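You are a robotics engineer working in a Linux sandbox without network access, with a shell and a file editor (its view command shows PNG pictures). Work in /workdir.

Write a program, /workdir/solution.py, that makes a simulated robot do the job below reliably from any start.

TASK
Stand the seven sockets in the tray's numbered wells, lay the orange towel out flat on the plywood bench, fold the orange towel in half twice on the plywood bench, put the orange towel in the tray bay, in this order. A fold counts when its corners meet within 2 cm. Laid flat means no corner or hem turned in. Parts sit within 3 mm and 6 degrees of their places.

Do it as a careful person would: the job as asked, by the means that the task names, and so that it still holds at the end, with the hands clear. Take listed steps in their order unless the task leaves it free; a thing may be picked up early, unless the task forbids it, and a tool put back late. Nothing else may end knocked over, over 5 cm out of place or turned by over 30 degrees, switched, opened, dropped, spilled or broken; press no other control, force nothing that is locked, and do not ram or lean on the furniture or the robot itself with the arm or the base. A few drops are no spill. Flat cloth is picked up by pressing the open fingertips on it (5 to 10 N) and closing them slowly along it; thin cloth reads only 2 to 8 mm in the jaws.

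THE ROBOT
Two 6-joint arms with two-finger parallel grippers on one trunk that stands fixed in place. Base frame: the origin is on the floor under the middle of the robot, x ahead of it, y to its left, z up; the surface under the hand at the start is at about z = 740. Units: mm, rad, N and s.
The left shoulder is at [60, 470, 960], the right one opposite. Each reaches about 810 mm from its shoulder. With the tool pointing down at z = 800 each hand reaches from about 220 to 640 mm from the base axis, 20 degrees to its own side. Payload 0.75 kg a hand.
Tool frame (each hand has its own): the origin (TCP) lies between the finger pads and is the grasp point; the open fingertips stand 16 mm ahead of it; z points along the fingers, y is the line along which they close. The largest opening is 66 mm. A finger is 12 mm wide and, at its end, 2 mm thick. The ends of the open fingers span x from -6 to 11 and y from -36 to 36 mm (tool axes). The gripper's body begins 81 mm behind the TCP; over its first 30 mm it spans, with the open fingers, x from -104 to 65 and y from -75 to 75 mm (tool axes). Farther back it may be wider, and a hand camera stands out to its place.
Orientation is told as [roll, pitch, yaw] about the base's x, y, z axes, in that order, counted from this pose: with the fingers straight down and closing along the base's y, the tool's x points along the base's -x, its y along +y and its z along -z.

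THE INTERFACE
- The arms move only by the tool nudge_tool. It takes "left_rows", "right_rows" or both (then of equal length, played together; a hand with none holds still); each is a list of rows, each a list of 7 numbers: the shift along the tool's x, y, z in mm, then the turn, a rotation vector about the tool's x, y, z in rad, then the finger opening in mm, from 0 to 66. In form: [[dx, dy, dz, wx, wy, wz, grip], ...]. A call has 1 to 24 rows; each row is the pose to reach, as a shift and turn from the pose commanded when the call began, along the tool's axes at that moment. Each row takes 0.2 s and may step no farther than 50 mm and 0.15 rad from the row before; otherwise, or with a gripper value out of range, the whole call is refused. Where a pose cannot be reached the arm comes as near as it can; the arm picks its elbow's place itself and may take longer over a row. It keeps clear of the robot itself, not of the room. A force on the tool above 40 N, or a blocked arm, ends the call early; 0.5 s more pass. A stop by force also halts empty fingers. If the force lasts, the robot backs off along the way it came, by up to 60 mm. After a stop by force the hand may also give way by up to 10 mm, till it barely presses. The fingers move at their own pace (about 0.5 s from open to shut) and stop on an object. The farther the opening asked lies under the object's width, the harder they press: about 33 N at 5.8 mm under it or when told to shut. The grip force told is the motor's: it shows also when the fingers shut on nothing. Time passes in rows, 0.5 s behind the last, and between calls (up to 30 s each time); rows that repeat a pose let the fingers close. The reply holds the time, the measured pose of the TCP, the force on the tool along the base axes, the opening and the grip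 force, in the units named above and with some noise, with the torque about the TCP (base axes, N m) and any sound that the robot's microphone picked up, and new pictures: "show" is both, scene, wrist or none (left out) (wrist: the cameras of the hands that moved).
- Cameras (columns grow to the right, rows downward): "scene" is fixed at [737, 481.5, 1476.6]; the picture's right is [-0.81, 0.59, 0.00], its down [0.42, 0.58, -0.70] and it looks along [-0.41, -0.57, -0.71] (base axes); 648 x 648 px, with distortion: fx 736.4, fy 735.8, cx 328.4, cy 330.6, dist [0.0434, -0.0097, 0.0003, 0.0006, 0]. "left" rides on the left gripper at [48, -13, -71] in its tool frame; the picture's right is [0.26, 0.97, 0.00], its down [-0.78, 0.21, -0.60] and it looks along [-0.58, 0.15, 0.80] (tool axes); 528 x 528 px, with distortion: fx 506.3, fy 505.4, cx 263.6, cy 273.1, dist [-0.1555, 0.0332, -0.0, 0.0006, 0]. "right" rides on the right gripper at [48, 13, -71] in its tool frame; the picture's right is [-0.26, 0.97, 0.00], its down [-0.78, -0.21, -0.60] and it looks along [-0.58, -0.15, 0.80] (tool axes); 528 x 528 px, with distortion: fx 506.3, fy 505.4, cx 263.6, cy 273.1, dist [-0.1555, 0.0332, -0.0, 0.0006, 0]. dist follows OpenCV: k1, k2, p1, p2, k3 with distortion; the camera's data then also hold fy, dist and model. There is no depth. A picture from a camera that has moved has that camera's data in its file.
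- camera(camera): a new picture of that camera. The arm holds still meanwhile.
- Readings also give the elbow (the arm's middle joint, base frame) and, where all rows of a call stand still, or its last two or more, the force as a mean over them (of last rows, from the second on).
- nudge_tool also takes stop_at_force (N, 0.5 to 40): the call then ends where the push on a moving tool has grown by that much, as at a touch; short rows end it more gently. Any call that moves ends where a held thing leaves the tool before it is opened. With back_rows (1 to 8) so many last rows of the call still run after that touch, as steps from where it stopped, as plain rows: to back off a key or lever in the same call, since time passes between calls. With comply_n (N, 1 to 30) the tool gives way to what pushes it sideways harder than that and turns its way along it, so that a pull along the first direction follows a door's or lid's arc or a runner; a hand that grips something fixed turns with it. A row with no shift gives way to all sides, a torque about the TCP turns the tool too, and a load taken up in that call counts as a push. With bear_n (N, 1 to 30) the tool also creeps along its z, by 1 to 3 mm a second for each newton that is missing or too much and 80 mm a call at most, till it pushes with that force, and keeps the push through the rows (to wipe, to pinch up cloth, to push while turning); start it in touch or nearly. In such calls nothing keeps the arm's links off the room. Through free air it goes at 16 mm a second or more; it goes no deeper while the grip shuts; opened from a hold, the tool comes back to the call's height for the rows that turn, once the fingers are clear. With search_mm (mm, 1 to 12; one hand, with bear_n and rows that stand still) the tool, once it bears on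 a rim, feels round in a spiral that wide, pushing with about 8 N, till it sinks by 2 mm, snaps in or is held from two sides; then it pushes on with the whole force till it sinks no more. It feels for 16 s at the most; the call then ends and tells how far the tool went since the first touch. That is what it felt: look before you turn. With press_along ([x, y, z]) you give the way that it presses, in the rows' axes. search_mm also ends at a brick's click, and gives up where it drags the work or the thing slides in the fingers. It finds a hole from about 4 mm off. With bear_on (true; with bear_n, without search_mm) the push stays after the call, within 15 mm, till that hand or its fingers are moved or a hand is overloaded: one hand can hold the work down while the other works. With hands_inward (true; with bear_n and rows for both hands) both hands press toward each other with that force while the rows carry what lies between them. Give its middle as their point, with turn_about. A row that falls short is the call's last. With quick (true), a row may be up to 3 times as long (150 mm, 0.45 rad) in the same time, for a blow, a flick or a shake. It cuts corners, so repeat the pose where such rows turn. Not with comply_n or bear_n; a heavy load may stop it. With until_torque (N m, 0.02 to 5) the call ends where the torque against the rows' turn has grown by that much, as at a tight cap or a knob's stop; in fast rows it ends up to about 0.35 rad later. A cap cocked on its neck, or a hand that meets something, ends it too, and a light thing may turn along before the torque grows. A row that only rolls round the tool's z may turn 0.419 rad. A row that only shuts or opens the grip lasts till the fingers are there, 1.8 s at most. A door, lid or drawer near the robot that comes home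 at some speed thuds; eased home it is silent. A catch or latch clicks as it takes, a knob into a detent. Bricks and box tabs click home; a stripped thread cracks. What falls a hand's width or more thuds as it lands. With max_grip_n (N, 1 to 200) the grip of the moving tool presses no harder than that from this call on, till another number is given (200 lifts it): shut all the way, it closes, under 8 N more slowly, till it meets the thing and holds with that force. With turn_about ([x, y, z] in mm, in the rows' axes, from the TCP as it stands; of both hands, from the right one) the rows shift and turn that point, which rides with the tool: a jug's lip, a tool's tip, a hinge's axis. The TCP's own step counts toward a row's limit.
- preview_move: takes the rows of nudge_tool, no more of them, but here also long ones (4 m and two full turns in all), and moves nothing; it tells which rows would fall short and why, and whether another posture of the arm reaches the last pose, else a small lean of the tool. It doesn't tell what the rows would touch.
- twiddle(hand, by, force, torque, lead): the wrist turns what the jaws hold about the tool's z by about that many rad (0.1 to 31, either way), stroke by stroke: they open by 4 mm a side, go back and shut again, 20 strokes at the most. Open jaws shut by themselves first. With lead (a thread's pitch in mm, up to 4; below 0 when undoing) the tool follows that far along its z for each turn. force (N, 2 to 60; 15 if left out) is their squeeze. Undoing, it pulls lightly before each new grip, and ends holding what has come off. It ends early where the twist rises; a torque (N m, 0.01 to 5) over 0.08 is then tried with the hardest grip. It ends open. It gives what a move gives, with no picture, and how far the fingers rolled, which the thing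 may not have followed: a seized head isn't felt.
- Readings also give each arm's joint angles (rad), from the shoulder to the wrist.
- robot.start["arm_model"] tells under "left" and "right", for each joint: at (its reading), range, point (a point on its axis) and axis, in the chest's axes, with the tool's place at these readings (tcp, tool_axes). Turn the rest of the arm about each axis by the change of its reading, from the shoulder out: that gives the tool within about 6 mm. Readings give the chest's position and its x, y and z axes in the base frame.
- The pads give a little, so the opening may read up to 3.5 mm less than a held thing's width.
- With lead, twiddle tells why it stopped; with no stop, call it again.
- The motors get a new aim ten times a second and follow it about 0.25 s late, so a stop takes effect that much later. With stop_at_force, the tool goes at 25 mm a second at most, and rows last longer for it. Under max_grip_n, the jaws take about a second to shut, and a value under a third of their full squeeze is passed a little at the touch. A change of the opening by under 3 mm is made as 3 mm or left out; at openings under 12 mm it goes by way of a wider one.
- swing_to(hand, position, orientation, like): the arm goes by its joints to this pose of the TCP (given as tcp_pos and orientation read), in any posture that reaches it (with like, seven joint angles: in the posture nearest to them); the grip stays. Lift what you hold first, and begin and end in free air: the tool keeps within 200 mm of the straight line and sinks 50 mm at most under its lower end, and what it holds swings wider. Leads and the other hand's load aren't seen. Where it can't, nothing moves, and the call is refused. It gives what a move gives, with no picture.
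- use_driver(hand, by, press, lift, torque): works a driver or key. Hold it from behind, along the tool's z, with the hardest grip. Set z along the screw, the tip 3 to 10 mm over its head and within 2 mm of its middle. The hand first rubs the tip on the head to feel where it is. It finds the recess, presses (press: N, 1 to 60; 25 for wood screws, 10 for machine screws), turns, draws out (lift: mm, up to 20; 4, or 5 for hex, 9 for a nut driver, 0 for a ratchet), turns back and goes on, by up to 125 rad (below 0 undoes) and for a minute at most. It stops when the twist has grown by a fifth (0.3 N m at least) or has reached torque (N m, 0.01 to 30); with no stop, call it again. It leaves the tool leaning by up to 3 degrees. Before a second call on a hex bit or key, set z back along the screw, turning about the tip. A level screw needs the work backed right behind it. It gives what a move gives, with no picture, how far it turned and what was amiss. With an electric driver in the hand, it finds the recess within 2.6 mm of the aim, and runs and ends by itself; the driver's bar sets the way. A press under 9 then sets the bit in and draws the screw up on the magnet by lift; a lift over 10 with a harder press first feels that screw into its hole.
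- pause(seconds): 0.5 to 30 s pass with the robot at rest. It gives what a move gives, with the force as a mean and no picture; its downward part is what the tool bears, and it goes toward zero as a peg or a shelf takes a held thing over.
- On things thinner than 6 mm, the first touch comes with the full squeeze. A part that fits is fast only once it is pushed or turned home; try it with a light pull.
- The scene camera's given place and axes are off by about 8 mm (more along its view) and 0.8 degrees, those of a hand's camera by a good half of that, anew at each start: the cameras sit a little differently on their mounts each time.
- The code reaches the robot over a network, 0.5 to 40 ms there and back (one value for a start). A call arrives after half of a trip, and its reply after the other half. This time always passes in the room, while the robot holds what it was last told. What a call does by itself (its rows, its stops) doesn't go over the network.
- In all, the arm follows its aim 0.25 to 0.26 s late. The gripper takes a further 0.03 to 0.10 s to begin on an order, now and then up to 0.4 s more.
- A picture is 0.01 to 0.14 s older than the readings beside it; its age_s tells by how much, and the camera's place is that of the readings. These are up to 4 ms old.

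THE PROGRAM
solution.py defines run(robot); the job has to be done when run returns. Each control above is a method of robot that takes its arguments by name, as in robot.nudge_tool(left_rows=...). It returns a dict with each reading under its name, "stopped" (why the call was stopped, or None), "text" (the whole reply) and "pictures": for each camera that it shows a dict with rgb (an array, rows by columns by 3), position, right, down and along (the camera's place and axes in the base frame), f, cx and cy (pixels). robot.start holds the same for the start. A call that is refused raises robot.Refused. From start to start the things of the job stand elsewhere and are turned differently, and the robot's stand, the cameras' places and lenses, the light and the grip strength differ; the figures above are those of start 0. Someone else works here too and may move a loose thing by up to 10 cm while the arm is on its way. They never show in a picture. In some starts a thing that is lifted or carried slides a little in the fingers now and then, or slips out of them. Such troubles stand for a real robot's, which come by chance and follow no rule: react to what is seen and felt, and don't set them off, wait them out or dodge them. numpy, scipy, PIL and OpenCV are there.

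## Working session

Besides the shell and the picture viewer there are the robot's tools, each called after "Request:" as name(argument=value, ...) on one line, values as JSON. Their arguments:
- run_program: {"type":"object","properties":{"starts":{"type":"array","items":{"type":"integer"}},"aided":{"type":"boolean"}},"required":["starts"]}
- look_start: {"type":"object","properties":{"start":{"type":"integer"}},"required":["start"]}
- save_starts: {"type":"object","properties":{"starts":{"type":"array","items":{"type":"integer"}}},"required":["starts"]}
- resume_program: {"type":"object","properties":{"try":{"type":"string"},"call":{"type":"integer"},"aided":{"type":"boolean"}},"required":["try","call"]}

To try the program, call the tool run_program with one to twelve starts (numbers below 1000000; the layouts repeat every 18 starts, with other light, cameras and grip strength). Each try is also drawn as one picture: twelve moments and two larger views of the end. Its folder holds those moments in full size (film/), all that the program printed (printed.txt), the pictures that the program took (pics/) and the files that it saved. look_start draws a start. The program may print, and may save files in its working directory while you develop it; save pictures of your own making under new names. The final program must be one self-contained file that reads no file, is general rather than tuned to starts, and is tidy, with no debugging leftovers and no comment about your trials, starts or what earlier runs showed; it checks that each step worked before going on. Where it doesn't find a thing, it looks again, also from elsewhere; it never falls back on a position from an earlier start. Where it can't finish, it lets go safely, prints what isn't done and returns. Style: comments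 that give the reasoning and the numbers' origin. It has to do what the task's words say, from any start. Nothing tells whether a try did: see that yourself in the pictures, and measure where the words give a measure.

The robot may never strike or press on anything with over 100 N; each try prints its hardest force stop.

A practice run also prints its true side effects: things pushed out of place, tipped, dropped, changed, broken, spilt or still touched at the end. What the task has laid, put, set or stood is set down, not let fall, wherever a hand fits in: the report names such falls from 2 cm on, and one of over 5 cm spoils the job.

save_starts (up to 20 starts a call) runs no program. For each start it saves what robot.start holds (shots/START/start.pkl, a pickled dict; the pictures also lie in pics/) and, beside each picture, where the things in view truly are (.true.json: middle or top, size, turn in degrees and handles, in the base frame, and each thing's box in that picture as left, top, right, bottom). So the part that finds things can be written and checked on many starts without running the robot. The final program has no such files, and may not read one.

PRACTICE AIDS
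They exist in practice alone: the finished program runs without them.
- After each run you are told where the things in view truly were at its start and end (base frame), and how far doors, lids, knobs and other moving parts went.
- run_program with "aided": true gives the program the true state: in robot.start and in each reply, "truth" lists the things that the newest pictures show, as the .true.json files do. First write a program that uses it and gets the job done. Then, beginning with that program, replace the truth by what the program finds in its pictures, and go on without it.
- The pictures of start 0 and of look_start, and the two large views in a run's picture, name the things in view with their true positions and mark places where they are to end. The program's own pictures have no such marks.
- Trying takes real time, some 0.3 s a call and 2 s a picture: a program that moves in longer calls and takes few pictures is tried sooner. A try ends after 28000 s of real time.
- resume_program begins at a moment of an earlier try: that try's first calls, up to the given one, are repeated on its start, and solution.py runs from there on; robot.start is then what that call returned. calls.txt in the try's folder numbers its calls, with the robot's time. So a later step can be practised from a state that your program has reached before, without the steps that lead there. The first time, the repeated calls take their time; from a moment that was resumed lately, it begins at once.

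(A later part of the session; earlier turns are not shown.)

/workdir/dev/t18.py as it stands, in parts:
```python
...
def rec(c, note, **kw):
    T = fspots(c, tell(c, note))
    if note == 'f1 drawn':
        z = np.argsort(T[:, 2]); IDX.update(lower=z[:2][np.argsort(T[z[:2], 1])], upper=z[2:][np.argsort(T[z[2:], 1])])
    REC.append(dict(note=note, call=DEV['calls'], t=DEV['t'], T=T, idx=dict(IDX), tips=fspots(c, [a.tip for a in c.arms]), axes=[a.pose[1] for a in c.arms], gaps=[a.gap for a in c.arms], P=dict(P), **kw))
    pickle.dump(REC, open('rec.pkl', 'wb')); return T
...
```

```bash
cd /workdir; cat > dev/r5.py <<'E'
import pickle, glob, sys, numpy as np
np.set_printoptions(precision=0, suppress=True, linewidth=220)
I=lambda a: 'None' if a is None else str(np.round(np.array(a,float)).astype(int).tolist()).replace(' ','')
for f in sorted(glob.glob(f'/workdir/runs/{sys.argv[1]}*/rec.pkl')):
    print('==',f.split('/')[-2])
    for r in pickle.load(open(f,'rb')):
        n=r['note']; T=r['T']; ix=r['idx']; s=f"#{r['call']} t{r['t']:.0f} {n:10s}"; P=r['P']
        if n in('f1 start',): print(s,I(r['outline'][:,:2]),{k:P[k] for k in('set1','first') if k in P}); continue
        if not ix: continue
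        s+=f" lo {I(T[ix['lower']])} up {I(T[ix['upper']])}"
        if n.split()[1] in('over','pinched','missed'): s+=f" tips {I(r['tips'])} g {np.round(r['gaps'],1).tolist()}"
        if n=='al start': s=s[:22]+f" wanted {I(r['wanted'])} {r.get('arms')} how {P.get('how')}"
        if n=='f2 start': s+=f" roll {P.get('roll')} z2 {P.get('z2')}"
        if 'seen' in r: s+=f" seen {r['seen'] and I(np.array(r['seen']))} far {I(r['outline'][2:,0])}"
        if 'top' in r: s+=f" top {I(r['top'])} outer {I(r['outer'])}"
        print(s)
E
python3 dev/r5.py 047
```

```text
== 047_start101
#320 t561 f1 start   [[35,34],[58,462],[345,445],[321,9]] {'set1': 10, 'first': 0}
#342 t607 f1 drawn   lo [[12,39,3],[40,475,5]] up [[156,28,55],[169,461,79]]
#346 t612 hem over   lo [[7,40,3],[41,474,5]] up [[97,18,5],[113,450,33]] tips [[102,39,20],[108,431,14]] g [2.2, 2.8]
#349 t615 hem laid   lo [[7,40,3],[41,474,5]] up [[92,18,8],[93,452,15]]
#359 t628 al seen    lo [[7,40,3],[41,474,5]] up [[92,18,8],[93,452,15]] seen [[[6,41],[39,474]],[[88,18],[91,452]]] far [211,192]
#360 t628 al start   l wanted [[33,25],[66,458]] None how (3.0, 5.0)
#372 t655 al pinched lo [[29,40,3],[38,472,4]] up [[99,35,24],[102,447,22]] tips [[100,48,6],[103,428,2]] g [3.9, 2.5]
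#378 t662 hem over   lo [[-21,53,-15],[34,466,4]] up [[50,37,35],[84,457,39]] tips [[48,51,17],[81,438,21]] g [3.9, 2.5]
#381 t665 hem laid   lo [[-25,63,-30],[35,467,4]] up [[35,26,18],[72,459,17]]
#391 t680 al seen    lo [[-25,63,-30],[35,467,4]] up [[35,26,18],[72,459,17]] seen [[[6,52],[34,467]],[[-21,56],[72,459]]] far [196,128]
#392 t680 al start   l wanted [[-23,54],[37,454]] ['left', 'right'] how (4.0, 8.0)
#406 t711 al pinched lo [[-22,52,-15],[40,467,6]] up [[52,40,26],[85,455,22]] tips [[49,60,3],[85,432,2]] g [4.5, 4.2]
#413 t720 hem over   lo [[36,80,3],[34,472,5]] up [[-2,57,30],[56,455,39]] tips [[-13,80,15],[52,432,20]] g [3.4, 2.5]
#416 t723 hem laid   lo [[38,80,3],[34,472,5]] up [[-28,52,19],[43,457,15]]
#608 t1180 f1 start   [[65,8],[51,444],[346,442],[352,13]] {'set1': 0, 'first': 0}
#630 t1226 f1 drawn   lo [[7,42,3],[29,477,4]] up [[163,25,59],[168,472,73]]
#634 t1230 hem over   lo [[1,43,3],[29,477,4]] up [[95,26,16],[108,470,27]] tips [[103,46,12],[107,444,14]] g [1.4, 2.5]
#637 t1234 hem laid   lo [[-1,44,2],[30,477,4]] up [[90,30,10],[94,466,11]]
#651 t1261 al seen    lo [[-1,44,2],[30,477,4]] up [[90,30,10],[94,466,11]] seen [[[52,44],[29,477]],[[-1,44],[92,466]]] far [206,187]
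#652 t1261 al start    wanted [[1,35],[32,464]] ['left', 'right'] how (4.0, 8.0)
#667 t1299 al pinched lo [[19,40,3],[33,474,4]] up [[95,40,17],[106,462,21]] tips [[102,63,5],[108,441,2]] g [8.7, 2.5]
#673 t1305 hem over   lo [[-15,44,-2],[25,471,4]] up [[9,40,32],[49,466,38]] tips [[12,63,17],[46,443,20]] g [5.3, 2.5]
#676 t1310 hem laid   lo [[-20,48,-4],[25,471,4]] up [[-3,38,31],[36,465,15]]
== 047_start104
#346 t580 f1 start   [[31,15],[33,448],[328,447],[319,14]] {'set1': 0, 'first': 1}
#369 t637 f1 drawn   lo [[9,39,5],[17,476,9]] up [[160,32,56],[162,472,73]]
#373 t641 hem over   lo [[2,43,5],[17,476,9]] up [[92,31,13],[105,472,28]] tips [[101,51,17],[108,448,13]] g [3.6, 2.3]
#376 t644 hem laid   lo [[-1,41,4],[18,473,9]] up [[89,29,9],[88,463,15]]
#390 t672 al seen    lo [[-1,41,4],[18,473,9]] up [[89,29,9],[88,463,15]] seen [[[52,40],[20,472]],[[0,41],[91,462]]] far [198,185]
#391 t672 al start   l wanted [[26,31],[45,463]] None how (4.0, 8.0)
#405 t702 al pinched lo [[7,38,6],[21,473,8]] up [[100,37,19],[99,453,24]] tips [[102,59,4],[104,434,4]] g [2.6, 2.6]
#411 t709 hem over   lo [[0,38,4],[16,473,8]] up [[38,28,18],[58,458,37]] tips [[42,52,7],[59,438,19]] g [2.6, 2.6]
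#414 t712 hem laid   lo [[1,38,5],[16,473,8]] up [[29,32,15],[42,464,15]]
#424 t726 al seen    lo [[1,38,5],[16,473,8]] up [[29,32,15],[42,464,15]] seen [[[-1,38],[20,471]],[[31,30],[46,464]]] far [176,155]
#425 t726 al start   l wanted [[1,29],[22,458]] ['left', 'right'] how (4.0, 8.0)
#439 t758 al pinched lo [[6,42,5],[20,469,11]] up [[41,39,19],[55,458,23]] tips [[45,59,4],[60,438,2]] g [2.6, 2.6]
#446 t766 hem over   lo [[-14,44,-5],[15,471,8]] up [[15,31,33],[35,459,39]] tips [[14,51,20],[37,437,21]] g [2.6, 2.6]
#449 t770 hem laid   lo [[-15,43,-3],[15,471,8]] up [[-2,36,15],[18,463,15]]
#459 t784 al seen    lo [[-15,43,-3],[15,471,8]] up [[-2,36,15],[18,463,15]] seen [[[-14,38],[20,471]],[[-1,34],[23,463]]] far [162,130]
#460 t784 al start   l wanted [[-12,29],[22,458]] ['left'] how (4.0, 8.0)
#468 t802 al pinched lo [[-6,49,8],[15,471,8]] up [[9,49,25],[18,463,15]] tips [[9,63,4],[38,430,268]] g [4.3, 66.0]
#473 t807 hem over   lo [[-13,42,20],[13,464,8]] up [[8,40,36],[16,456,15]] tips [[2,56,15],[38,430,268]] g [3.6, 66.0]
#476 t811 hem laid   lo [[-23,38,-13],[13,464,8]] up [[-13,34,19],[16,456,15]]
#488 t828 al seen    lo [[-23,38,-13],[13,464,8]] up [[-13,34,19],[16,456,15]] seen [[[-9,37],[17,465]],[[-11,34],[21,456]]] far [161,116]
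#489 t828 al start   l wanted [[-21,29],[15,451]] ['left'] how (3.0, 5.0)
#496 t848 al pinched lo [[7,53,-78],[25,467,7]] up [[-25,43,-35],[27,458,15]] tips [[-15,64,-38],[39,431,268]] g [2.6, 66.0]
#501 t854 hem over   lo [[-7,50,-75],[25,467,8]] up [[-17,34,12],[26,458,15]] tips [[-8,54,6],[39,431,268]] g [2.6, 66.0]
#504 t857 hem laid   lo [[-3,52,-78],[25,467,8]] up [[-31,40,-41],[26,458,15]]
#637 t1199 f1 start   [[50,43],[62,457],[347,459],[336,25]] {'set1': 10, 'first': 1}
#659 t1249 f1 drawn   lo [[17,37,4],[32,469,7]] up [[166,27,71],[163,466,76]]
#663 t1253 hem over   lo [[-1,42,4],[32,469,7]] up [[98,14,22],[109,455,31]] tips [[101,37,15],[110,438,15]] g [2.6, 2.6]
#666 t1256 hem laid   lo [[-1,42,4],[32,469,7]] up [[89,15,10],[84,449,15]]
#684 t1306 al seen    lo [[-1,42,4],[32,469,7]] up [[89,15,10],[84,449,15]] seen [[[52,42],[35,470]],[[0,42],[88,449]]] far [205,187]
#685 t1306 al start    wanted [[1,33],[34,456]] ['left', 'right'] how (3.0, 5.0)
#697 t1338 al pinched lo [[0,40,4],[33,469,7]] up [[95,21,21],[93,439,22]] tips [[104,45,5],[98,423,4]] g [3.3, 2.6]
#703 t1344 hem over   lo [[-21,45,2],[29,470,7]] up [[13,31,36],[47,449,37]] tips [[14,57,19],[48,434,20]] g [2.3, 2.6]
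#706 t1348 hem laid   lo [[-21,44,3],[29,470,7]] up [[-5,33,12],[34,457,22]]
#716 t1362 al seen    lo [[-21,44,3],[29,470,7]] up [[-5,33,12],[34,457,22]] seen [[[-20,37],[32,470]],[[-4,32],[37,458]]] far [175,126]
#717 t1362 al start    wanted [[-18,28],[34,457]] ['left'] how (3.0, 5.0)
#724 t1379 al pinched lo [[2,43,-2],[29,470,7]] up [[2,42,23],[35,457,22]] tips [[7,57,5],[39,431,269]] g [6.6, 65.7]
#729 t1384 hem over   lo [[-9,36,5],[28,464,7]] up [[-3,35,29],[33,452,21]] tips [[-5,51,10],[39,431,269]] g [5.3, 65.7]
#732 t1388 hem laid   lo [[-24,41,-19],[28,464,7]] up [[-18,32,17],[33,452,21]]
#744 t1406 al seen    lo [[-24,41,-18],[28,464,7]] up [[-18,32,17],[33,452,21]] seen [[[-21,34],[34,466]],[[-16,32],[36,453]]] far [174,114]
#745 t1406 f2 start   lo [[-24,41,-18],[28,464,7]] up [[-18,32,17],[33,452,21]] roll -0.1 z2 34
#752 t1418 f2 pinched lo [[-24,42,-17],[45,467,8]] up [[-17,34,17],[37,453,23]] tips [[29,-371,273],[79,438,3]] g [66.0, 5.3]
#757 t1426 f2 over    lo [[-23,39,-19],[7,76,50]] up [[-19,31,13],[-16,44,42]] tips [[29,-371,273],[29,48,34]] g [66.0, 4.6]
#760 t1429 f2 laid    lo [[-23,39,-18],[-24,40,17]] up [[-19,31,8],[-14,26,11]]
#767 t1437 packet seen lo [[-23,39,-18],[-24,40,17]] up [[-19,31,8],[-14,26,11]] top [-25,41,24] outer [-26,28,24]
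#775 t1453 st pinched lo [[-3,37,-3],[-7,53,43]] up [[6,44,17],[6,42,38]] tips [[50,62,8],[37,424,270]] g [9.2, 65.7]
#779 t1463 st over    lo [[209,-240,22],[210,-194,72]] up [[234,-226,55],[229,-218,69]] tips [[267,-204,37],[37,425,270]] g [8.6, 65.7]
#782 t1466 st laid    lo [[208,-244,11],[200,-225,24]] up [[216,-248,17],[219,-243,23]]
== 047_start105
#476 t816 f1 start   [[34,44],[17,464],[300,471],[322,37]] {'set1': 10, 'first': 1}
#498 t863 f1 drawn   lo [[13,38,5],[44,472,3]] up [[162,22,67],[175,463,78]]
#502 t867 hem over   lo [[3,39,5],[44,472,3]] up [[98,9,15],[116,450,26]] tips [[103,37,9],[109,430,14]] g [2.4, 2.4]
#505 t871 hem laid   lo [[6,35,5],[45,470,3]] up [[97,6,10],[98,443,14]]
#515 t884 al seen    lo [[6,35,5],[45,470,3]] up [[97,6,10],[98,443,14]] seen [[[52,36],[38,466]],[[4,36],[89,440]]] far [210,191]
#516 t884 al start   l wanted [[8,26],[47,457]] ['left', 'right'] how (4.0, 8.0)
#530 t914 al pinched lo [[11,35,5],[47,469,4]] up [[100,14,14],[112,438,23]] tips [[110,36,5],[110,418,1]] g [4.1, 4.8]
#536 t921 hem over   lo [[-22,42,-4],[42,470,3]] up [[19,26,23],[69,456,39]] tips [[17,51,14],[59,435,18]] g [2.6, 2.6]
#539 t925 hem laid   lo [[-21,41,-2],[42,470,3]] up [[4,31,16],[50,459,17]]
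#549 t938 al seen    lo [[-21,41,-2],[42,470,3]] up [[4,31,16],[50,459,17]] seen [[[-27,45],[36,467]],[[1,32],[44,457]]] far [182,133]
#550 t938 al start   l wanted [[-25,36],[38,454]] ['left'] how (4.0, 8.0)
#551 t938 al missed  lo [[-21,41,-2],[42,470,3]] up [[4,31,16],[50,459,17]] tips [[76,-479,265],[53,443,154]] g [66.0, 66.0]
#560 t948 al seen    lo [[-21,41,-2],[42,470,3]] up [[4,31,16],[50,459,17]] seen [[[-26,44],[35,465]],[[2,31],[42,457]]] far [182,133]
#561 t948 al start   l wanted [[-24,35],[37,452]] ['left'] how (3.0, 5.0)
#562 t948 al missed  lo [[-21,41,-2],[42,470,3]] up [[4,31,16],[50,459,17]] tips [[75,-479,265],[53,444,154]] g [66.0, 66.0]
#571 t958 al seen    lo [[-21,41,-2],[42,470,3]] up [[4,31,16],[50,459,17]] seen [[[-26,44],[35,467]],[[2,31],[43,457]]] far [181,133]
#572 t958 f2 start   lo [[-21,41,-2],[42,470,3]] up [[4,31,16],[50,459,17]] roll -0.4 z2 28
#579 t972 f2 pinched lo [[-22,50,-3],[53,468,18]] up [[3,40,15],[56,456,23]] tips [[75,-479,266],[84,443,1]] g [66.0, 5.8]
#584 t979 f2 over    lo [[-22,47,-1],[-9,52,46]] up [[2,37,9],[-7,44,35]] tips [[75,-479,266],[34,51,28]] g [66.0, 4.3]
#587 t983 f2 laid    lo [[-22,47,0],[-17,45,17]] up [[3,37,9],[-8,36,13]]
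#594 t990 packet seen lo [[-22,47,0],[-17,45,17]] up [[3,37,9],[-8,36,13]] top [-22,48,24] outer [-25,39,24]
#601 t1003 st pinched lo [[-10,35,-5],[-12,49,40]] up [[15,45,31],[3,42,39]] tips [[75,-479,266],[51,61,7]] g [66.0, 14.4]
#606 t1018 st over    lo [[327,-48,14],[314,-111,99]] up [[306,-60,65],[298,-73,92]] tips [[75,-480,266],[282,-85,34]] g [66.0, 8.9]
#609 t1022 st laid    lo [[367,-51,11],[335,-23,26]] up [[333,-39,13],[325,-23,14]]
#618 t1038 bay seen   lo [[367,-51,11],[335,-23,26]] up [[333,-39,13],[325,-23,14]] top [262,-265,32] outer [261,-267,32]
== 047_start91
#296 t463 f1 start   [[69,26],[57,443],[354,456],[353,13]] {'set1': 0, 'first': 0}
#322 t532 f1 start   [[73,26],[63,444],[353,455],[353,13]] {'set1': 10, 'first': 1}
#339 t568 f1 start   [[69,23],[57,449],[343,461],[350,18]] {'set1': 0, 'first': 0}
#361 t612 f1 drawn   lo [[24,29,5],[19,463,6]] up [[165,29,69],[162,468,76]]
#365 t616 hem over   lo [[24,29,5],[19,463,6]] up [[102,28,34],[107,469,28]] tips [[101,50,20],[110,450,17]] g [2.7, 2.5]
#368 t619 hem laid   lo [[24,29,5],[16,462,7]] up [[86,26,10],[85,461,15]]
#383 t647 al seen    lo [[24,29,5],[16,462,7]] up [[86,26,10],[85,461,15]] seen [[[25,33],[24,466]],[[88,28],[93,467]]] far [205,202]
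#384 t647 al start   l wanted [[52,23],[51,456]] None how (3.0, 5.0)
#396 t672 al pinched lo [[26,30,5],[18,463,7]] up [[94,30,21],[99,456,24]] tips [[100,55,6],[107,442,7]] g [3.1, 5.8]
#403 t680 hem over   lo [[24,28,5],[-1,455,6]] up [[68,19,34],[63,450,36]] tips [[68,45,21],[65,436,21]] g [2.5, 3.1]
#406 t684 hem laid   lo [[24,28,5],[-1,455,6]] up [[55,20,10],[37,450,14]]
#421 t712 al seen    lo [[24,28,5],[-1,455,6]] up [[55,20,10],[37,450,14]] seen [[[22,30],[7,461]],[[58,23],[45,457]]] far [172,184]
#422 t712 al start   l wanted [[24,21],[9,448]] ['left', 'right'] how (3.0, 5.0)
#434 t736 al pinched lo [[33,50,3],[2,456,9]] up [[57,26,11],[50,449,19]] tips [[67,51,6],[58,432,7]] g [9.4, 2.9]
#441 t745 hem over   lo [[8,37,5],[-20,427,2]] up [[35,19,30],[19,444,30]] tips [[38,46,21],[22,428,17]] g [4.5, 2.5]
#444 t748 hem laid   lo [[-4,26,2],[-20,428,2]] up [[27,19,16],[3,445,11]]
#460 t782 al seen    lo [[-4,26,2],[-20,428,2]] up [[27,19,16],[3,445,11]] seen [[[-4,29],[-13,449]],[[28,23],[11,450]]] far [138,153]
#461 t782 al start   l wanted [[-2,17],[-18,415]] ['left', 'right'] how (4.0, 8.0)
#477 t806 al pinched lo [[4,33,8],[-20,428,2]] up [[36,27,14],[3,445,11]] tips [[39,47,6],[11,421,23]] g [3.6, 26.6]
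#484 t814 hem over   lo [[-2,18,3],[-19,429,2]] up [[13,21,30],[2,430,12]] tips [[12,41,21],[-4,396,18]] g [2.9, 0.0]
#487 t818 hem laid   lo [[-2,18,3],[-19,429,2]] up [[6,30,13],[2,430,12]]
#501 t845 al seen    lo [[-2,18,3],[-19,429,2]] up [[6,30,13],[2,430,12]] seen [[[-1,21],[-11,433]],[[5,33],[8,436]]] far [142,144]
#502 t845 al start   l wanted [[1,12],[-9,420]] ['right'] how (4.0, 8.0)
#511 t855 al pinched lo [[-2,18,3],[-19,429,2]] up [[6,30,13],[2,430,12]] tips [[73,-320,267],[12,411,23]] g [66.1, 27.0]
#516 t860 hem over   lo [[-2,18,3],[-19,429,2]] up [[6,30,13],[2,430,12]] tips [[73,-320,267],[5,396,18]] g [66.1, 0.0]
#519 t863 hem laid   lo [[-2,18,3],[-18,429,2]] up [[6,30,13],[2,430,12]]
#532 t886 al seen    lo [[-2,18,3],[-18,429,2]] up [[6,30,13],[2,430,12]] seen [[[-1,21],[-10,434]],[[6,33],[8,436]]] far [142,145]
#533 t886 f2 start   lo [[-2,18,3],[-18,429,2]] up [[6,30,13],[2,430,12]] roll -0.4 z2 34
#540 t905 f2 pinched lo [[-2,18,3],[2,428,22]] up [[6,30,13],[17,419,27]] tips [[73,-319,267],[44,417,6]] g [66.1, 6.8]
#545 t912 f2 over    lo [[3,-17,3],[4,63,53]] up [[9,-3,13],[19,51,57]] tips [[73,-319,268],[43,50,35]] g [66.1, 5.0]
#548 t916 f2 laid    lo [[3,-17,3],[-1,25,14]] up [[9,-3,10],[15,12,19]]
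#556 t926 packet seen lo [[3,-17,3],[-1,25,14]] up [[9,-3,10],[15,12,19]] top [-1,27,24] outer [7,-10,24]
#563 t937 st pinched lo [[21,-13,9],[3,27,11]] up [[18,10,29],[22,27,28]] tips [[72,35,7],[85,475,268]] g [8.6, 65.7]
#567 t947 st over    lo [[258,-189,11],[162,-16,26]] up [[210,-211,57],[217,-193,48]] tips [[270,-204,44],[84,476,268]] g [6.8, 65.7]
#570 t951 st laid    lo [[257,-189,10],[162,-16,26]] up [[210,-233,15],[221,-213,35]]
#714 t1304 f1 start   [[38,17],[36,453],[337,449],[320,9]] {'set1': 0, 'first': 0}
== 047_start93
#288 t455 f1 start   [[47,34],[74,457],[355,450],[335,14]] {'set1': 10, 'first': 1}
#314 t518 f1 start   [[48,33],[77,457],[354,450],[333,14]] {'set1': 10, 'first': 0}
#340 t575 f1 start   [[50,31],[67,458],[355,449],[334,14]] {'set1': 0, 'first': 1}
#362 t619 f1 drawn   lo [[24,32,4],[31,469,9]] up [[158,23,70],[172,460,83]]
#366 t623 hem over   lo [[20,35,4],[31,469,9]] up [[94,22,26],[114,458,35]] tips [[102,51,19],[111,443,16]] g [2.4, 2.8]
#369 t627 hem laid   lo [[20,35,4],[31,469,9]] up [[84,31,9],[95,465,12]]
#383 t654 al seen    lo [[20,35,4],[31,469,9]] up [[84,31,9],[95,465,12]] seen [[[20,37],[30,470]],[[84,32],[94,466]]] far [201,185]
#384 t654 al start   l wanted [[47,21],[57,454]] None how (3.0, 5.0)
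#397 t684 al pinched lo [[20,37,4],[28,468,9]] up [[86,38,18],[100,461,21]] tips [[99,60,5],[105,440,3]] g [2.4, 2.6]
#403 t690 hem over   lo [[-1,39,4],[29,467,9]] up [[59,19,30],[71,453,35]] tips [[60,44,16],[70,430,17]] g [2.4, 2.6]
#406 t694 hem laid   lo [[-1,39,4],[29,467,9]] up [[45,21,17],[56,456,13]]
#416 t709 al seen    lo [[-1,39,4],[29,467,9]] up [[45,21,17],[56,456,13]] seen [[[-2,42],[29,469]],[[50,23],[55,458]]] far [185,154]
#417 t709 al start   l wanted [[0,33],[31,456]] ['left', 'right'] how (3.0, 5.0)
#429 t736 al pinched lo [[2,40,4],[29,465,12]] up [[47,29,18],[66,450,24]] tips [[61,51,5],[68,432,5]] g [2.6, 2.6]
#435 t742 hem over   lo [[-13,38,2],[26,468,9]] up [[13,30,34],[47,453,34]] tips [[14,55,19],[45,434,18]] g [2.4, 2.4]
#438 t746 hem laid   lo [[-12,38,2],[27,468,10]] up [[-3,32,17],[32,457,15]]
#448 t760 al seen    lo [[-12,38,2],[27,468,10]] up [[-3,32,17],[32,457,15]] seen [[[-11,37],[27,470]],[[0,34],[30,460]]] far [163,126]
#449 t760 al start   l wanted [[-9,28],[29,457]] ['left'] how (4.0, 8.0)
#459 t775 al pinched lo [[-12,38,2],[27,468,10]] up [[-3,32,17],[32,457,15]] tips [[9,60,15],[80,378,270]] g [27.0, 66.0]
#464 t779 hem over   lo [[-14,33,2],[28,466,10]] up [[-2,26,11],[33,454,15]] tips [[11,49,13],[80,377,271]] g [2.8, 66.0]
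#467 t783 hem laid   lo [[-22,35,1],[28,466,10]] up [[-10,26,16],[34,454,15]]
#479 t801 al seen    lo [[-22,35,1],[28,466,10]] up [[-10,26,16],[34,454,15]] seen [[[-24,34],[26,467]],[[-14,27],[30,456]]] far [165,119]
#480 t801 f2 start   lo [[-22,35,1],[28,466,10]] up [[-10,26,16],[34,454,15]] roll -0.1 z2 28
#487 t817 f2 pinched lo [[-22,40,1],[42,462,14]] up [[-10,31,16],[44,455,21]] tips [[75,-421,270],[75,441,2]] g [65.8, 6.0]
#492 t825 f2 over    lo [[-22,32,0],[-13,39,32]] up [[-12,22,8],[-7,36,42]] tips [[75,-421,270],[30,46,27]] g [65.8, 4.2]
#495 t828 f2 laid    lo [[-22,32,-1],[-15,34,16]] up [[-12,22,7],[-7,16,13]]
#500 t833 packet seen lo [[-22,32,-1],[-15,34,16]] up [[-12,22,7],[-7,16,13]] top [-17,35,24] outer [-22,20,24]
#508 t850 st pinched lo [[-4,29,20],[7,37,43]] up [[11,30,33],[15,33,46]] tips [[59,57,9],[75,373,269]] g [11.2, 65.6]
#512 t859 st over    lo [[205,-224,54],[216,-209,77]] up [[220,-219,67],[222,-212,80]] tips [[267,-207,40],[75,373,269]] g [9.2, 65.6]
#515 t863 st laid    lo [[200,-253,11],[201,-239,24]] up [[210,-252,17],[213,-253,23]]
#520 t870 bay seen   lo [[200,-253,11],[201,-239,24]] up [[210,-252,17],[213,-253,23]] top [201,-239,32] outer [201,-252,32]
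```

```bash
cd /workdir; ls runs/*/rec.pkl; cat > dev/r6.py <<'E'
import pickle, glob, sys, numpy as np
I=lambda a: 'None' if a is None else str(np.round(np.array(a,float)).astype(int).tolist()).replace(' ','')
for f in sorted(glob.glob(f'/workdir/runs/*/rec.pkl')):
    R=pickle.load(open(f,'rb'))
    for i,r in enumerate(R):
        if r['note'].startswith('st ') or (i+1<len(R) and R[i+1]['note']=='st pinched'):
            T=r['T']; print(f.split('/')[-2], r['call'], r['note'], I(T), I(r['tips']) if r['note'] in('st pinched','st over') else '', np.round(r['gaps'],1) if r['note'] in('st pinched','st over') else '')
E
python3 dev/r6.py | head -60; cat dev/tw.py
```

```text
runs/045_start74/rec.pkl
runs/045_start75/rec.pkl
runs/045_start77/rec.pkl
runs/045_start78/rec.pkl
runs/045_start80/rec.pkl
runs/045_start85/rec.pkl
runs/046_start75/rec.pkl
runs/046_start80/rec.pkl
runs/046_start83/rec.pkl
runs/046_start86/rec.pkl
runs/046_start87/rec.pkl
runs/047_start101/rec.pkl
runs/047_start104/rec.pkl
runs/047_start105/rec.pkl
runs/047_start91/rec.pkl
runs/047_start93/rec.pkl
045_start74 834 st start [[18,34,12],[13,47,24],[14,46,3],[23,39,7]]  
045_start74 843 st pinched [[33,48,32],[29,59,43],[20,47,3],[35,48,22]] [[62,69,9],[35,427,269]] [ 9. 66.]
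045_start74 847 st over [[215,-219,74],[211,-207,77],[218,-49,75],[221,-226,62]] [[246,-212,46],[35,427,270]] [ 6.8 66. ]
045_start74 850 st laid [[213,-257,14],[198,-242,23],[249,-69,33],[218,-253,11]]  
045_start78 726 st start [[42,15,17],[65,31,31],[50,30,3],[40,27,5]]  
045_start78 735 st pinched [[54,19,27],[71,44,29],[57,30,3],[48,25,4]] [[90,48,10],[82,477,269]] [ 8.1 65.8]
045_start78 739 st over [[39,67,60],[65,75,53],[-14,94,3],[46,45,41]] [[84,72,36],[82,477,269]] [ 6.8 65.8]
045_start78 742 st laid [[38,25,5],[53,56,18],[-16,100,2],[34,37,3]]  
047_start104 767 packet seen [[-14,26,11],[-24,40,17],[-23,39,-18],[-19,31,8]]  
047_start104 775 st pinched [[6,42,38],[-7,53,43],[-3,37,-3],[6,44,17]] [[50,62,8],[37,424,270]] [ 9.2 65.7]
047_start104 779 st over [[229,-218,69],[210,-194,72],[209,-240,22],[234,-226,55]] [[267,-204,37],[37,425,270]] [ 8.6 65.7]
047_start104 782 st laid [[219,-243,23],[200,-225,24],[208,-244,11],[216,-248,17]]  
047_start105 594 packet seen [[3,37,9],[-22,47,0],[-17,45,17],[-8,36,13]]  
047_start105 601 st pinched [[15,45,31],[-10,35,-5],[-12,49,40],[3,42,39]] [[75,-479,266],[51,61,7]] [66.  14.4]
047_start105 606 st over [[306,-60,65],[327,-48,14],[314,-111,99],[298,-73,92]] [[75,-480,266],[282,-85,34]] [66.   8.9]
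047_start105 609 st laid [[333,-39,13],[367,-51,11],[335,-23,26],[325,-23,14]]  
047_start91 556 packet seen [[-1,25,14],[15,12,19],[9,-3,10],[3,-17,3]]  
047_start91 563 st pinched [[3,27,11],[22,27,28],[18,10,29],[21,-13,9]] [[72,35,7],[85,475,268]] [ 8.6 65.7]
047_start91 567 st over [[162,-16,26],[217,-193,48],[210,-211,57],[258,-189,11]] [[270,-204,44],[84,476,268]] [ 6.8 65.7]
047_start91 570 st laid [[162,-16,26],[221,-213,35],[210,-233,15],[257,-189,10]]  
047_start93 500 packet seen [[-15,34,16],[-7,16,13],[-12,22,7],[-22,32,-1]]  
047_start93 508 st pinched [[7,37,43],[15,33,46],[11,30,33],[-4,29,20]] [[59,57,9],[75,373,269]] [11.2 65.6]
047_start93 512 st over [[216,-209,77],[222,-212,80],[220,-219,67],[205,-224,54]] [[267,-207,40],[75,373,269]] [ 9.2 65.6]
047_start93 515 st laid [[201,-239,24],[213,-253,23],[210,-252,17],[200,-253,11]]  
def towel(c):
    t = DEV['truth']['orange towel']; return np.array([mine(c, p) for p in t['own_corners']]), t
def snap(c, note='', *arms):
    c.look_scene()
    for a in arms: c.look(a)
    P, t = towel(c); dbg('TOWEL', note, P.round().tolist(), 'open', t.get('lies_open'), 'top', t.get('top_z'), 'sides', np.linalg.norm(P - np.roll(P, -1, 0), axis=1), [a.gap for a in c.arms]); return P
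def over(c, arm, target, h=420):
    pose = c.overhead(arm, target, h)
    if pose: c.travel(arm, pose, grip=OPEN); return c.look(arm)
def yaw_of(arm): return lean_and_yaw(arm.goal[1])[1]
SCANS = []
def dbg_snap(c, note):
    if DEV['truth']: snap(c, note)
def dbg_scan(c, grid, mask, shape):
    P = None
    if 'orange towel' in DEV['truth']:
        P, t = towel(c); dbg('SCAN area', round(shape.area / LONG / SHORT, 3), 'open', t.get('lies_open'), 'top', t.get('top_z'), P.round().tolist(), np.linalg.norm(P - np.roll(P, -1, 0), axis=1))
    else: dbg('SCAN area', round(shape.area / LONG / SHORT, 3))
    for tip in shape.tips()[:6]:
        d = np.linalg.norm((P - tip.point)[:, :2], axis=1) if P is not None else np.zeros(1)
        dbg('      tip', tip.point[:2], float(tip.score), np.array(tip.features) * [57.3, 1, 1, 1], f'c{d.argmin()} {d.min():.0f}')
    SCANS.append(dict(call=DEV['calls'], low=grid.low, mask=np.packbits(mask), shape=mask.shape, truth=P)); pickle.dump(SCANS, open('scans.pkl', 'wb'))
def spots(c, P): q = c.tray.local(P); return np.c_[q[:, 0] + 250, -TRAY_HALF[1] - q[:, 1], q[:, 2]].round().astype(int).tolist()
def tell(c, note):
    c.look_scene(); P, t = towel(c); dbg('TOWEL', note, spots(c, P), 'open', t.get('lies_open'), 'top', t.get('top_z'), 'tips', spots(c, np.array([a.tip for a in c.arms])), [a.gap for a in c.arms]); return P
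def pull(c, arm, point, inward, target, inset=INSET, lift=18, look=False):
    hold = at(point, BENCH) + inset * inward; pose = c.pinch_pose(arm, hold, inward)[1]
    if pose is None: dbg('no pose'); return
    ok = c.pinch(arm, pose); y = yaw_of(arm)
    if look: c.look(arm)
    goal = at(target, BENCH) + inset * inward
    s = c.sweep({arm: [(hold + lift * UP, y), (goal + lift * UP, y), (goal + 6 * UP, y)]}, speed=100)
    if look: c.look(arm)
    c.release(arm); dbg('pulled', ok, s)
class Job(SocketWork, TowelWork): pass
def report_sockets(c):
    c.look_scene()
    T = DEV['truth']['call-out tray']; tr = Tray(*T['centre'][:2], np.radians(T['yaw'] + 90))
    out = []
    for z in SIZES:
        t = sock(z); e = np.array(t['centre']) - (tr.well(z) + (HEIGHT[z] / 2 - WELL_DEPTH) * UP)
        out.append(f"{z}:{norm(e):.1f}/{t.get('tilt')}")
    dbg('SOCKETS', ' '.join(out), T['centre'], T['yaw'])
def next_params():
    import json
    q = json.load(open('/workdir/dev/queue.json')); P = q.pop(0) if len(q) > 1 else q[0]
    try: json.dump(q, open('/workdir/dev/queue.json', 'w'))
    except Exception as e: dbg('queue not writable', e)
    dbg('PARAMS', P); return P
def true_corners(c):
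    P, _ = towel(c); m = P.mean(0)
    P = P[np.argsort([(bearing(p - m) - np.pi / 2) % (2 * np.pi) for p in P])]
    return [Tip(at(p, BENCH), unit(at(unit(P[k - 1] - p) + unit(P[(k + 1) % 4] - p), 0)), 1.0) for k, p in enumerate(P)]
```

```bash
cd /workdir; for s in 91 93 115; do echo == $s; grep -E "STATE|fits|GAP|PAIR|turn end|STUCK" runs/047_start$s/log.txt | awk -F'[][ ]' '$2>=200' | cut -c1-170 | sed -n '1,400p' | grep -vE "^\[[0-9]+.*(socket)" | head -48; done
```

```text
== 91
[224 274s] STATE {'state': 'heap'} 0.28
[230 292s] pinch right tip [393.4 -45.6 739.9] lean 0.00 force [-1.4 -1.8  6.9] GAP 4.00
[243 324s] STATE {'state': 'heap'} 0.35
[243 324s] PAIR 0.17 [283.6  68.5 740. ] [ 666.1 -280.1  740. ]
[248 341s] pinch left tip [291.9  50.3 740.4] lean 0.00 force [-3.  -1.   6.3] GAP 3.80
[254 357s] pinch right tip [ 650.6 -262.3  744.3] lean 0.36 force [1.  2.9 7.4] GAP 4.30
[267 390s] STATE {'state': 'heap'} 0.60
[267 390s] PAIR 0.78 [312.2  75.8 740. ] [ 534.2 -291.5  740. ]
[274 413s] pinch left tip [324.8  55.7 743.7] lean 0.00 force [-0.3  0.8  7.2] GAP 6.80
[282 434s] pinch right tip [ 513.5 -291.7  741.7] lean 0.00 force [-2.2 -1.7  0.3] GAP 3.40
[295 463s] STATE {'state': 'heap'} 0.99
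[295 463s] fits 434.00 290.00 [-17.7   6.9   8.5  -5.6] 13.82 0.99
[303 492s] pinch left tip [341.   19.4 743.6] lean 0.15 force [-0.7  0.  11.3] GAP 1.80
[309 510s] pinch right tip [ 322.5 -338.2  744.4] lean 0.15 force [-1.1 -0.9  9.4] GAP 1.10
[321 532s] STATE {'state': 'heap'} 0.99
[321 532s] fits 434.00 290.00 [-15.7  -0.    8.2  -9.8] 12.31 0.99
[329 551s] pinch left tip [338.7  20.4 743.4] lean 0.15 force [-1.7 -0.9 11.3] GAP 0.00
[338 568s] STATE {'state': 'heap'} 0.99
[338 568s] fits 434.00 290.00 [-8.  -4.   9.  -8.5] 13.62 0.99
[346 584s] pinch left tip [338.4  26.4 742.6] lean 0.15 force [-3.5  3.5  9.4] GAP 4.10
[352 598s] pinch right tip [ 320.6 -344.6  744.2] lean 0.15 force [-1.  -0.4 10. ] GAP 3.10
[375 632s] STATE {'state': 'strip', 'draws': 0, 'real': 0, 'tries': 0, 'stows': 0, 'practice': 1} 0.62
[390 660s] pinch left tip [353.7  23.9 746. ] lean 0.11 force [-4.1  3.6  6. ] GAP 3.80
[395 672s] pinch right tip [ 355.2 -363.4  747. ] lean 0.11 force [-2.4  0.4  6.9] GAP 5.80
[413 696s] STATE {'state': 'strip', 'draws': 1, 'real': 0, 'tries': 0, 'stows': 0, 'practice': 1} 0.55
[413 696s] fits 434.00 145.00 [-6.7 16.7 10.1  4.5] 11.02 1.11
[428 725s] pinch left tip [320.2  28.9 745.8] lean 0.11 force [-3.7  2.8  4.7] GAP 9.40
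[433 736s] pinch right tip [ 305.9 -352.7  746.7] lean 0.11 force [-2.9 -1.5  6.2] GAP 2.90
[453 772s] STATE {'state': 'strip', 'draws': 1, 'real': 1, 'tries': 0, 'stows': 0, 'practice': 1} 0.52
[453 772s] fits 434.00 145.00 [-29.1  10.6   9.    1. ] 20.34 1.04
[468 797s] pinch left tip [292.8  32.1 745.8] lean 0.15 force [-1.6  2.   8.8] GAP 3.60
[476 806s] pinch right tip [ 259.  -340.8  762.9] lean 0.15 force [0.6 0.9 0.8] GAP 26.60
[495 836s] STATE {'state': 'strip', 'draws': 1, 'real': 2, 'tries': 0, 'stows': 0, 'practice': 1} 0.50
[495 836s] fits 434.00 145.00 [-24.    5.5  -1.4 -10.2] 23.63 0.99
[510 855s] pinch right tip [ 260.2 -331.5  762.9] lean 0.15 force [-0.2 -0.6  0.6] GAP 27.00
[526 878s] STATE {'state': 'strip', 'draws': 1, 'real': 3, 'tries': 0, 'stows': 0, 'practice': 1} 0.50
[526 878s] fits 434.00 145.00 [-24.2   4.9  -1.1  -8. ] 22.22 0.99
[539 905s] pinch right tip [ 291.8 -338.3  745.8] lean 0.21 force [-2.1 -3.9 10.9] GAP 6.80
[552 920s] STATE {'state': 'packet', 'draws': 1, 'real': 3, 'tries': 1, 'stows': 0, 'practice': 1} 0.28
[552 920s] fits 217.00 145.00 [12.3 13.5 11.5 -3. ] 8.04 1.13
[562 937s] pinch left tip [325.8  43.9 746.9] lean 0.30 force [-2.4  3.2 11.9] GAP 8.60
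[576 959s] STATE {'state': 'bay', 'draws': 1, 'real': 3, 'tries': 1, 'stows': 1, 'practice': 1} 0.32
[583 979s] pinch left tip [530.1 273.  758. ] lean 0.00 force [-1.1  0.5  8.7] GAP 8.60
[597 1013s] STATE {'state': 'heap', 'draws': 1, 'real': 3, 'tries': 1, 'stows': 1, 'practice': 1} 0.26
[603 1034s] pinch right tip [ 530.8 -173.9  743.1] lean 0.00 force [2.8 2.1 8. ] GAP 7.00
[614 1058s] STATE {'state': 'heap', 'draws': 1, 'real': 3, 'tries': 1, 'stows': 1, 'practice': 1} 0.45
[614 1058s] PAIR 0.19 [314.   82.2 740. ] [ 497.  -319.5  740. ]
[621 1077s] pinch left tip [319.7  60.8 740.5] lean 0.00 force [-3.1  0.9  6.6] GAP 4.70
== 93
[220 276s] STATE {'state': 'heap'} 0.24
[226 295s] pinch right tip [ 374.5 -159.9  738.2] lean 0.00 force [-2.2 -1.1  5. ] GAP 3.40
[237 319s] STATE {'state': 'heap'} 0.43
[237 319s] PAIR 0.18 [305.7 -15.5 740. ] [ 580.2 -461.3  740. ]
[243 340s] pinch left tip [315.6 -34.7 739.5] lean 0.00 force [-0.8  4.   8.2] GAP 3.20
[250 355s] pinch right tip [ 573.7 -441.7  736.7] lean 0.00 force [0.1 1.  2.6] GAP 18.40
[261 383s] STATE {'state': 'heap'} 0.59
[261 383s] PAIR 0.52 [291.7 -16.  740. ] [ 546.2 -370.9  740. ]
[267 400s] pinch left tip [301.2 -37.5 739.4] lean 0.00 force [-3.3  6.1  6.4] GAP 3.20
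[274 419s] pinch right tip [ 527.9 -366.3  736.9] lean 0.00 force [-4.8 -1.2  6.6] GAP 2.80
[287 455s] STATE {'state': 'heap'} 0.99
[287 455s] fits 434.00 290.00 [-10.4  -8.5   2.6  -1.8] 10.76 0.99
[295 479s] pinch left tip [325.2 -82.5 743.3] lean 0.17 force [ 0.2 -0.1 10.7] GAP 1.80
[301 498s] pinch right tip [ 338.8 -452.8  740.8] lean 0.19 force [-2.5  1.2 11.4] GAP 1.60
[313 518s] STATE {'state': 'heap'} 1.00
[313 518s] fits 434.00 290.00 [ -9.2 -13.2   2.3  -4.5] 10.68 1.00
[322 538s] pinch left tip [316.8 -82.8 742.4] lean 0.16 force [-2.8  5.9 11. ] GAP 2.80
[328 557s] pinch right tip [ 340.2 -455.   740.5] lean 0.19 force [-3.3 -1.1 14.3] GAP 0.00
[339 575s] STATE {'state': 'heap'} 1.00
[339 575s] fits 434.00 290.00 [-7.  -2.1  2.2 -6.2] 10.94 1.00
[347 592s] pinch left tip [317.2 -82.8 742.1] lean 0.16 force [-2.3  2.9  9.6] GAP 2.80
[353 605s] pinch right tip [ 330.  -455.1  740.4] lean 0.19 force [-3.1  0.2 10.6] GAP 5.80
[376 639s] STATE {'state': 'strip', 'draws': 0, 'real': 0, 'tries': 0, 'stows': 0, 'practice': 1} 0.60
[376 639s] fits 434.00 145.00 [-1.3 23.1  2.9 20.5] 6.30 1.19
[391 672s] pinch left tip [352.7 -81.8 745.6] lean 0.21 force [-0.1 -0.6  6.7] GAP 2.60
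[396 684s] pinch right tip [ 357.7 -461.7  743. ] lean 0.11 force [-3.4  0.   6.2] GAP 2.60
[411 703s] STATE {'state': 'strip', 'draws': 1, 'real': 0, 'tries': 0, 'stows': 0, 'practice': 1} 0.55
[411 703s] fits 434.00 145.00 [-8.6  7.   9.4 11.4] 10.29 1.10
[423 725s] pinch left tip [314.5 -72.  744.9] lean 0.13 force [-2.3  2.8  5.6] GAP 2.60
[428 736s] pinch right tip [ 320.1 -453.8  745.4] lean 0.11 force [ 1.2 -0.3  5.8] GAP 2.60
[443 754s] STATE {'state': 'strip', 'draws': 1, 'real': 1, 'tries': 0, 'stows': 0, 'practice': 1} 0.49
[443 754s] fits 434.00 145.00 [-4.  -9.5  6.5 -5.3] 10.61 0.99
[458 775s] pinch left tip [263.  -80.6 754.9] lean 0.15 force [0.2 0.5 8.6] GAP 27.00
[474 794s] STATE {'state': 'strip', 'draws': 1, 'real': 2, 'tries': 0, 'stows': 0, 'practice': 1} 0.50
[474 794s] fits 434.00 145.00 [-0.8 -7.4  3.2 -3.3] 8.51 1.01
[486 817s] pinch right tip [ 327.4 -462.9  742.1] lean 0.21 force [ 2.5 -2.7 12.2] GAP 6.00
[497 831s] STATE {'state': 'packet', 'draws': 1, 'real': 2, 'tries': 1, 'stows': 0, 'practice': 1} 0.27
[497 831s] fits 217.00 145.00 [ 13.2   8.3  -3.4 -18.9] 15.54 1.07
[507 850s] pinch left tip [313.  -78.7 749.2] lean 0.30 force [ 0.1  1.4 11.9] GAP 11.20
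[517 868s] STATE {'state': 'bay', 'draws': 1, 'real': 2, 'tries': 1, 'stows': 1, 'practice': 1} 0.27
[517 868s] fits 217.00 145.00 [ 3.1 16.3 -9.9 -2.1] 12.79 1.08
[527 889s] pinch left tip [472.7  50.  758.5] lean 0.00 force [ 4.1 -4.7  8.4] GAP 6.00
[539 915s] STATE {'state': 'heap', 'draws': 1, 'real': 2, 'tries': 1, 'stows': 1, 'practice': 1} 0.26
[545 936s] pinch right tip [ 457.2 -246.8  743.6] lean 0.00 force [-0.2  1.1  6.1] GAP 7.80
[556 958s] STATE {'state': 'heap', 'draws': 1, 'real': 2, 'tries': 1, 'stows': 1, 'practice': 1} 0.35
[556 958s] PAIR 0.13 [304.6 -29.5 740. ] [ 540.6 -345.8  740. ]
[562 976s] pinch left tip [318.1 -51.9 742.2] lean 0.00 force [ 2.8 -2.9  7.8] GAP 4.80
[569 996s] pinch right tip [ 542.  -323.7  737. ] lean 0.00 force [0.3 0.3 4.6] GAP 3.40
== 115
[259 355s] STATE {'state': 'heap'} 0.21
[264 375s] pinch right tip [ 361.4 -299.6  738.5] lean 0.00 force [-0.6 -0.7  7.2] GAP 2.50
[273 396s] STATE {'state': 'heap'} 0.43
[273 396s] PAIR 0.18 [ 294.1 -126.6  740. ] [ 646.3 -504.1  740. ]
[279 416s] pinch left tip [ 308.9 -146.   740.8] lean 0.38 force [-1.1  2.6  7.3] GAP 3.50
[284 430s] pinch right tip [ 635.8 -489.3  737.9] lean 0.00 force [-3.3  0.8  5.6] GAP 2.20
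[294 452s] STATE {'state': 'heap'} 0.53
[294 452s] PAIR 0.16 [ 288.3 -117.2  740. ] [ 512.8 -448.3  740. ]
[299 477s] pinch right tip [ 512.2 -266.7  741.1] lean 0.00 force [-0.9 -1.1  6.2] GAP 4.00
[311 496s] STATE {'state': 'heap'} 0.41
[317 509s] pinch right tip [316.2 -74.2 738.9] lean 0.00 force [ 0.2 -1.7  5.2] GAP 0.00
[323 518s] STATE {'state': 'heap'} 0.31
[323 518s] PAIR 0.17 [ 270.9 -118.   740. ] [ 410.9 -579.3  740. ]
[329 535s] pinch left tip [ 293.4 -130.7  740.1] lean 0.30 force [-1.4  7.   6.4] GAP 2.50
[334 549s] pinch right tip [ 406.  -559.3  742.8] lean 0.00 force [-0.3 -1.   6.1] GAP 4.80
[344 571s] STATE {'state': 'heap'} 0.24
[349 585s] pinch right tip [ 309.6 -232.8  738.5] lean 0.00 force [-0.7 -0.9  6.1] GAP 7.20
[362 615s] STATE {'state': 'heap'} 0.32
[362 615s] PAIR 0.15 [285.4 -99.6 740. ] [ 599.5 -466.2  740. ]
[368 631s] pinch left tip [ 274.2 -117.6  748. ] lean 0.50 force [-1.2  1.4  6.9] GAP 7.80
[374 648s] pinch right tip [ 585.9 -450.9  737.8] lean 0.00 force [-5.7 -0.2  8.1] GAP 4.00
[384 673s] STATE {'state': 'heap'} 0.38
[389 693s] pinch right tip [ 418.6 -267.7  738.5] lean 0.00 force [-4.2 -3.4 11.6] GAP 2.80
[398 714s] STATE {'state': 'heap'} 0.48
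[398 714s] PAIR 0.43 [ 306.9 -127.8  740. ] [ 484.  -516.7  740. ]
[404 732s] pinch left tip [ 317.9 -151.4  741.2] lean 0.40 force [0.1 0.3 7. ] GAP 2.50
[409 746s] pinch right tip [ 494.1 -498.2  740.1] lean 0.00 force [-0.6  1.6  6.6] GAP 3.80
[419 769s] STATE {'state': 'heap'} 0.80
[425 783s] pinch right tip [ 312.  -190.1  741.2] lean 0.10 force [-1.1  2.8 11.8] GAP 4.00
[441 815s] STATE {'state': 'heap'} 0.81
[441 815s] fits 434.00 290.00 [ -8.4 -30.6  -2.2 -66.5] 5.38 0.81
[448 833s] pinch left tip [ 331.1 -190.2  744.2] lean 0.64 force [-3.  5. 11.] GAP 4.20
[455 850s] pinch right tip [ 337.2 -553.9  739.8] lean 0.10 force [-3.7  0.7  9.8] GAP 5.00
[459 857s] turn end 230 65
[472 883s] STATE {'state': 'heap'} 1.03
[472 883s] fits 434.00 290.00 [  8.8 -11.4  25.1  -5.8] 23.99 1.03
[479 899s] pinch right tip [ 522.7 -270.3  740.7] lean 0.10 force [ 4.7  1.6 11. ] GAP 4.00
[493 931s] STATE {'state': 'heap'} 0.99
[493 931s] fits 434.00 290.00 [ -9.5   4.6 -18.6   0.6] 9.65 0.99
[499 953s] pinch right tip [ 315.7 -155.1  739.4] lean 0.00 force [-1.3 -1.   9.3] GAP 3.50
[508 979s] STATE {'state': 'heap'} 0.57
[508 979s] PAIR 0.19 [ 290.7 -122.2  740. ] [ 679.1 -500.   740. ]
[514 1001s] pinch left tip [ 313.6 -137.5  740.6] lean 0.34 force [-1.6  8.3  6.5] GAP 3.00
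[519 1019s] pinch right tip [ 660.1 -493.   738.5] lean 0.12 force [-4.6 -0.1  6.4] GAP 4.20
[531 1043s] STATE {'state': 'heap'} 0.42
[531 1043s] PAIR 0.73 [ 287.2 -135.1  740. ] [ 537.8 -470.8  740. ]
[538 1066s] pinch right tip [ 417.4 -221.   743.4] lean 0.00 force [-0.5 -0.5  6.6] GAP 4.50
[545 1077s] STATE {'state': 'heap'} 0.53
```

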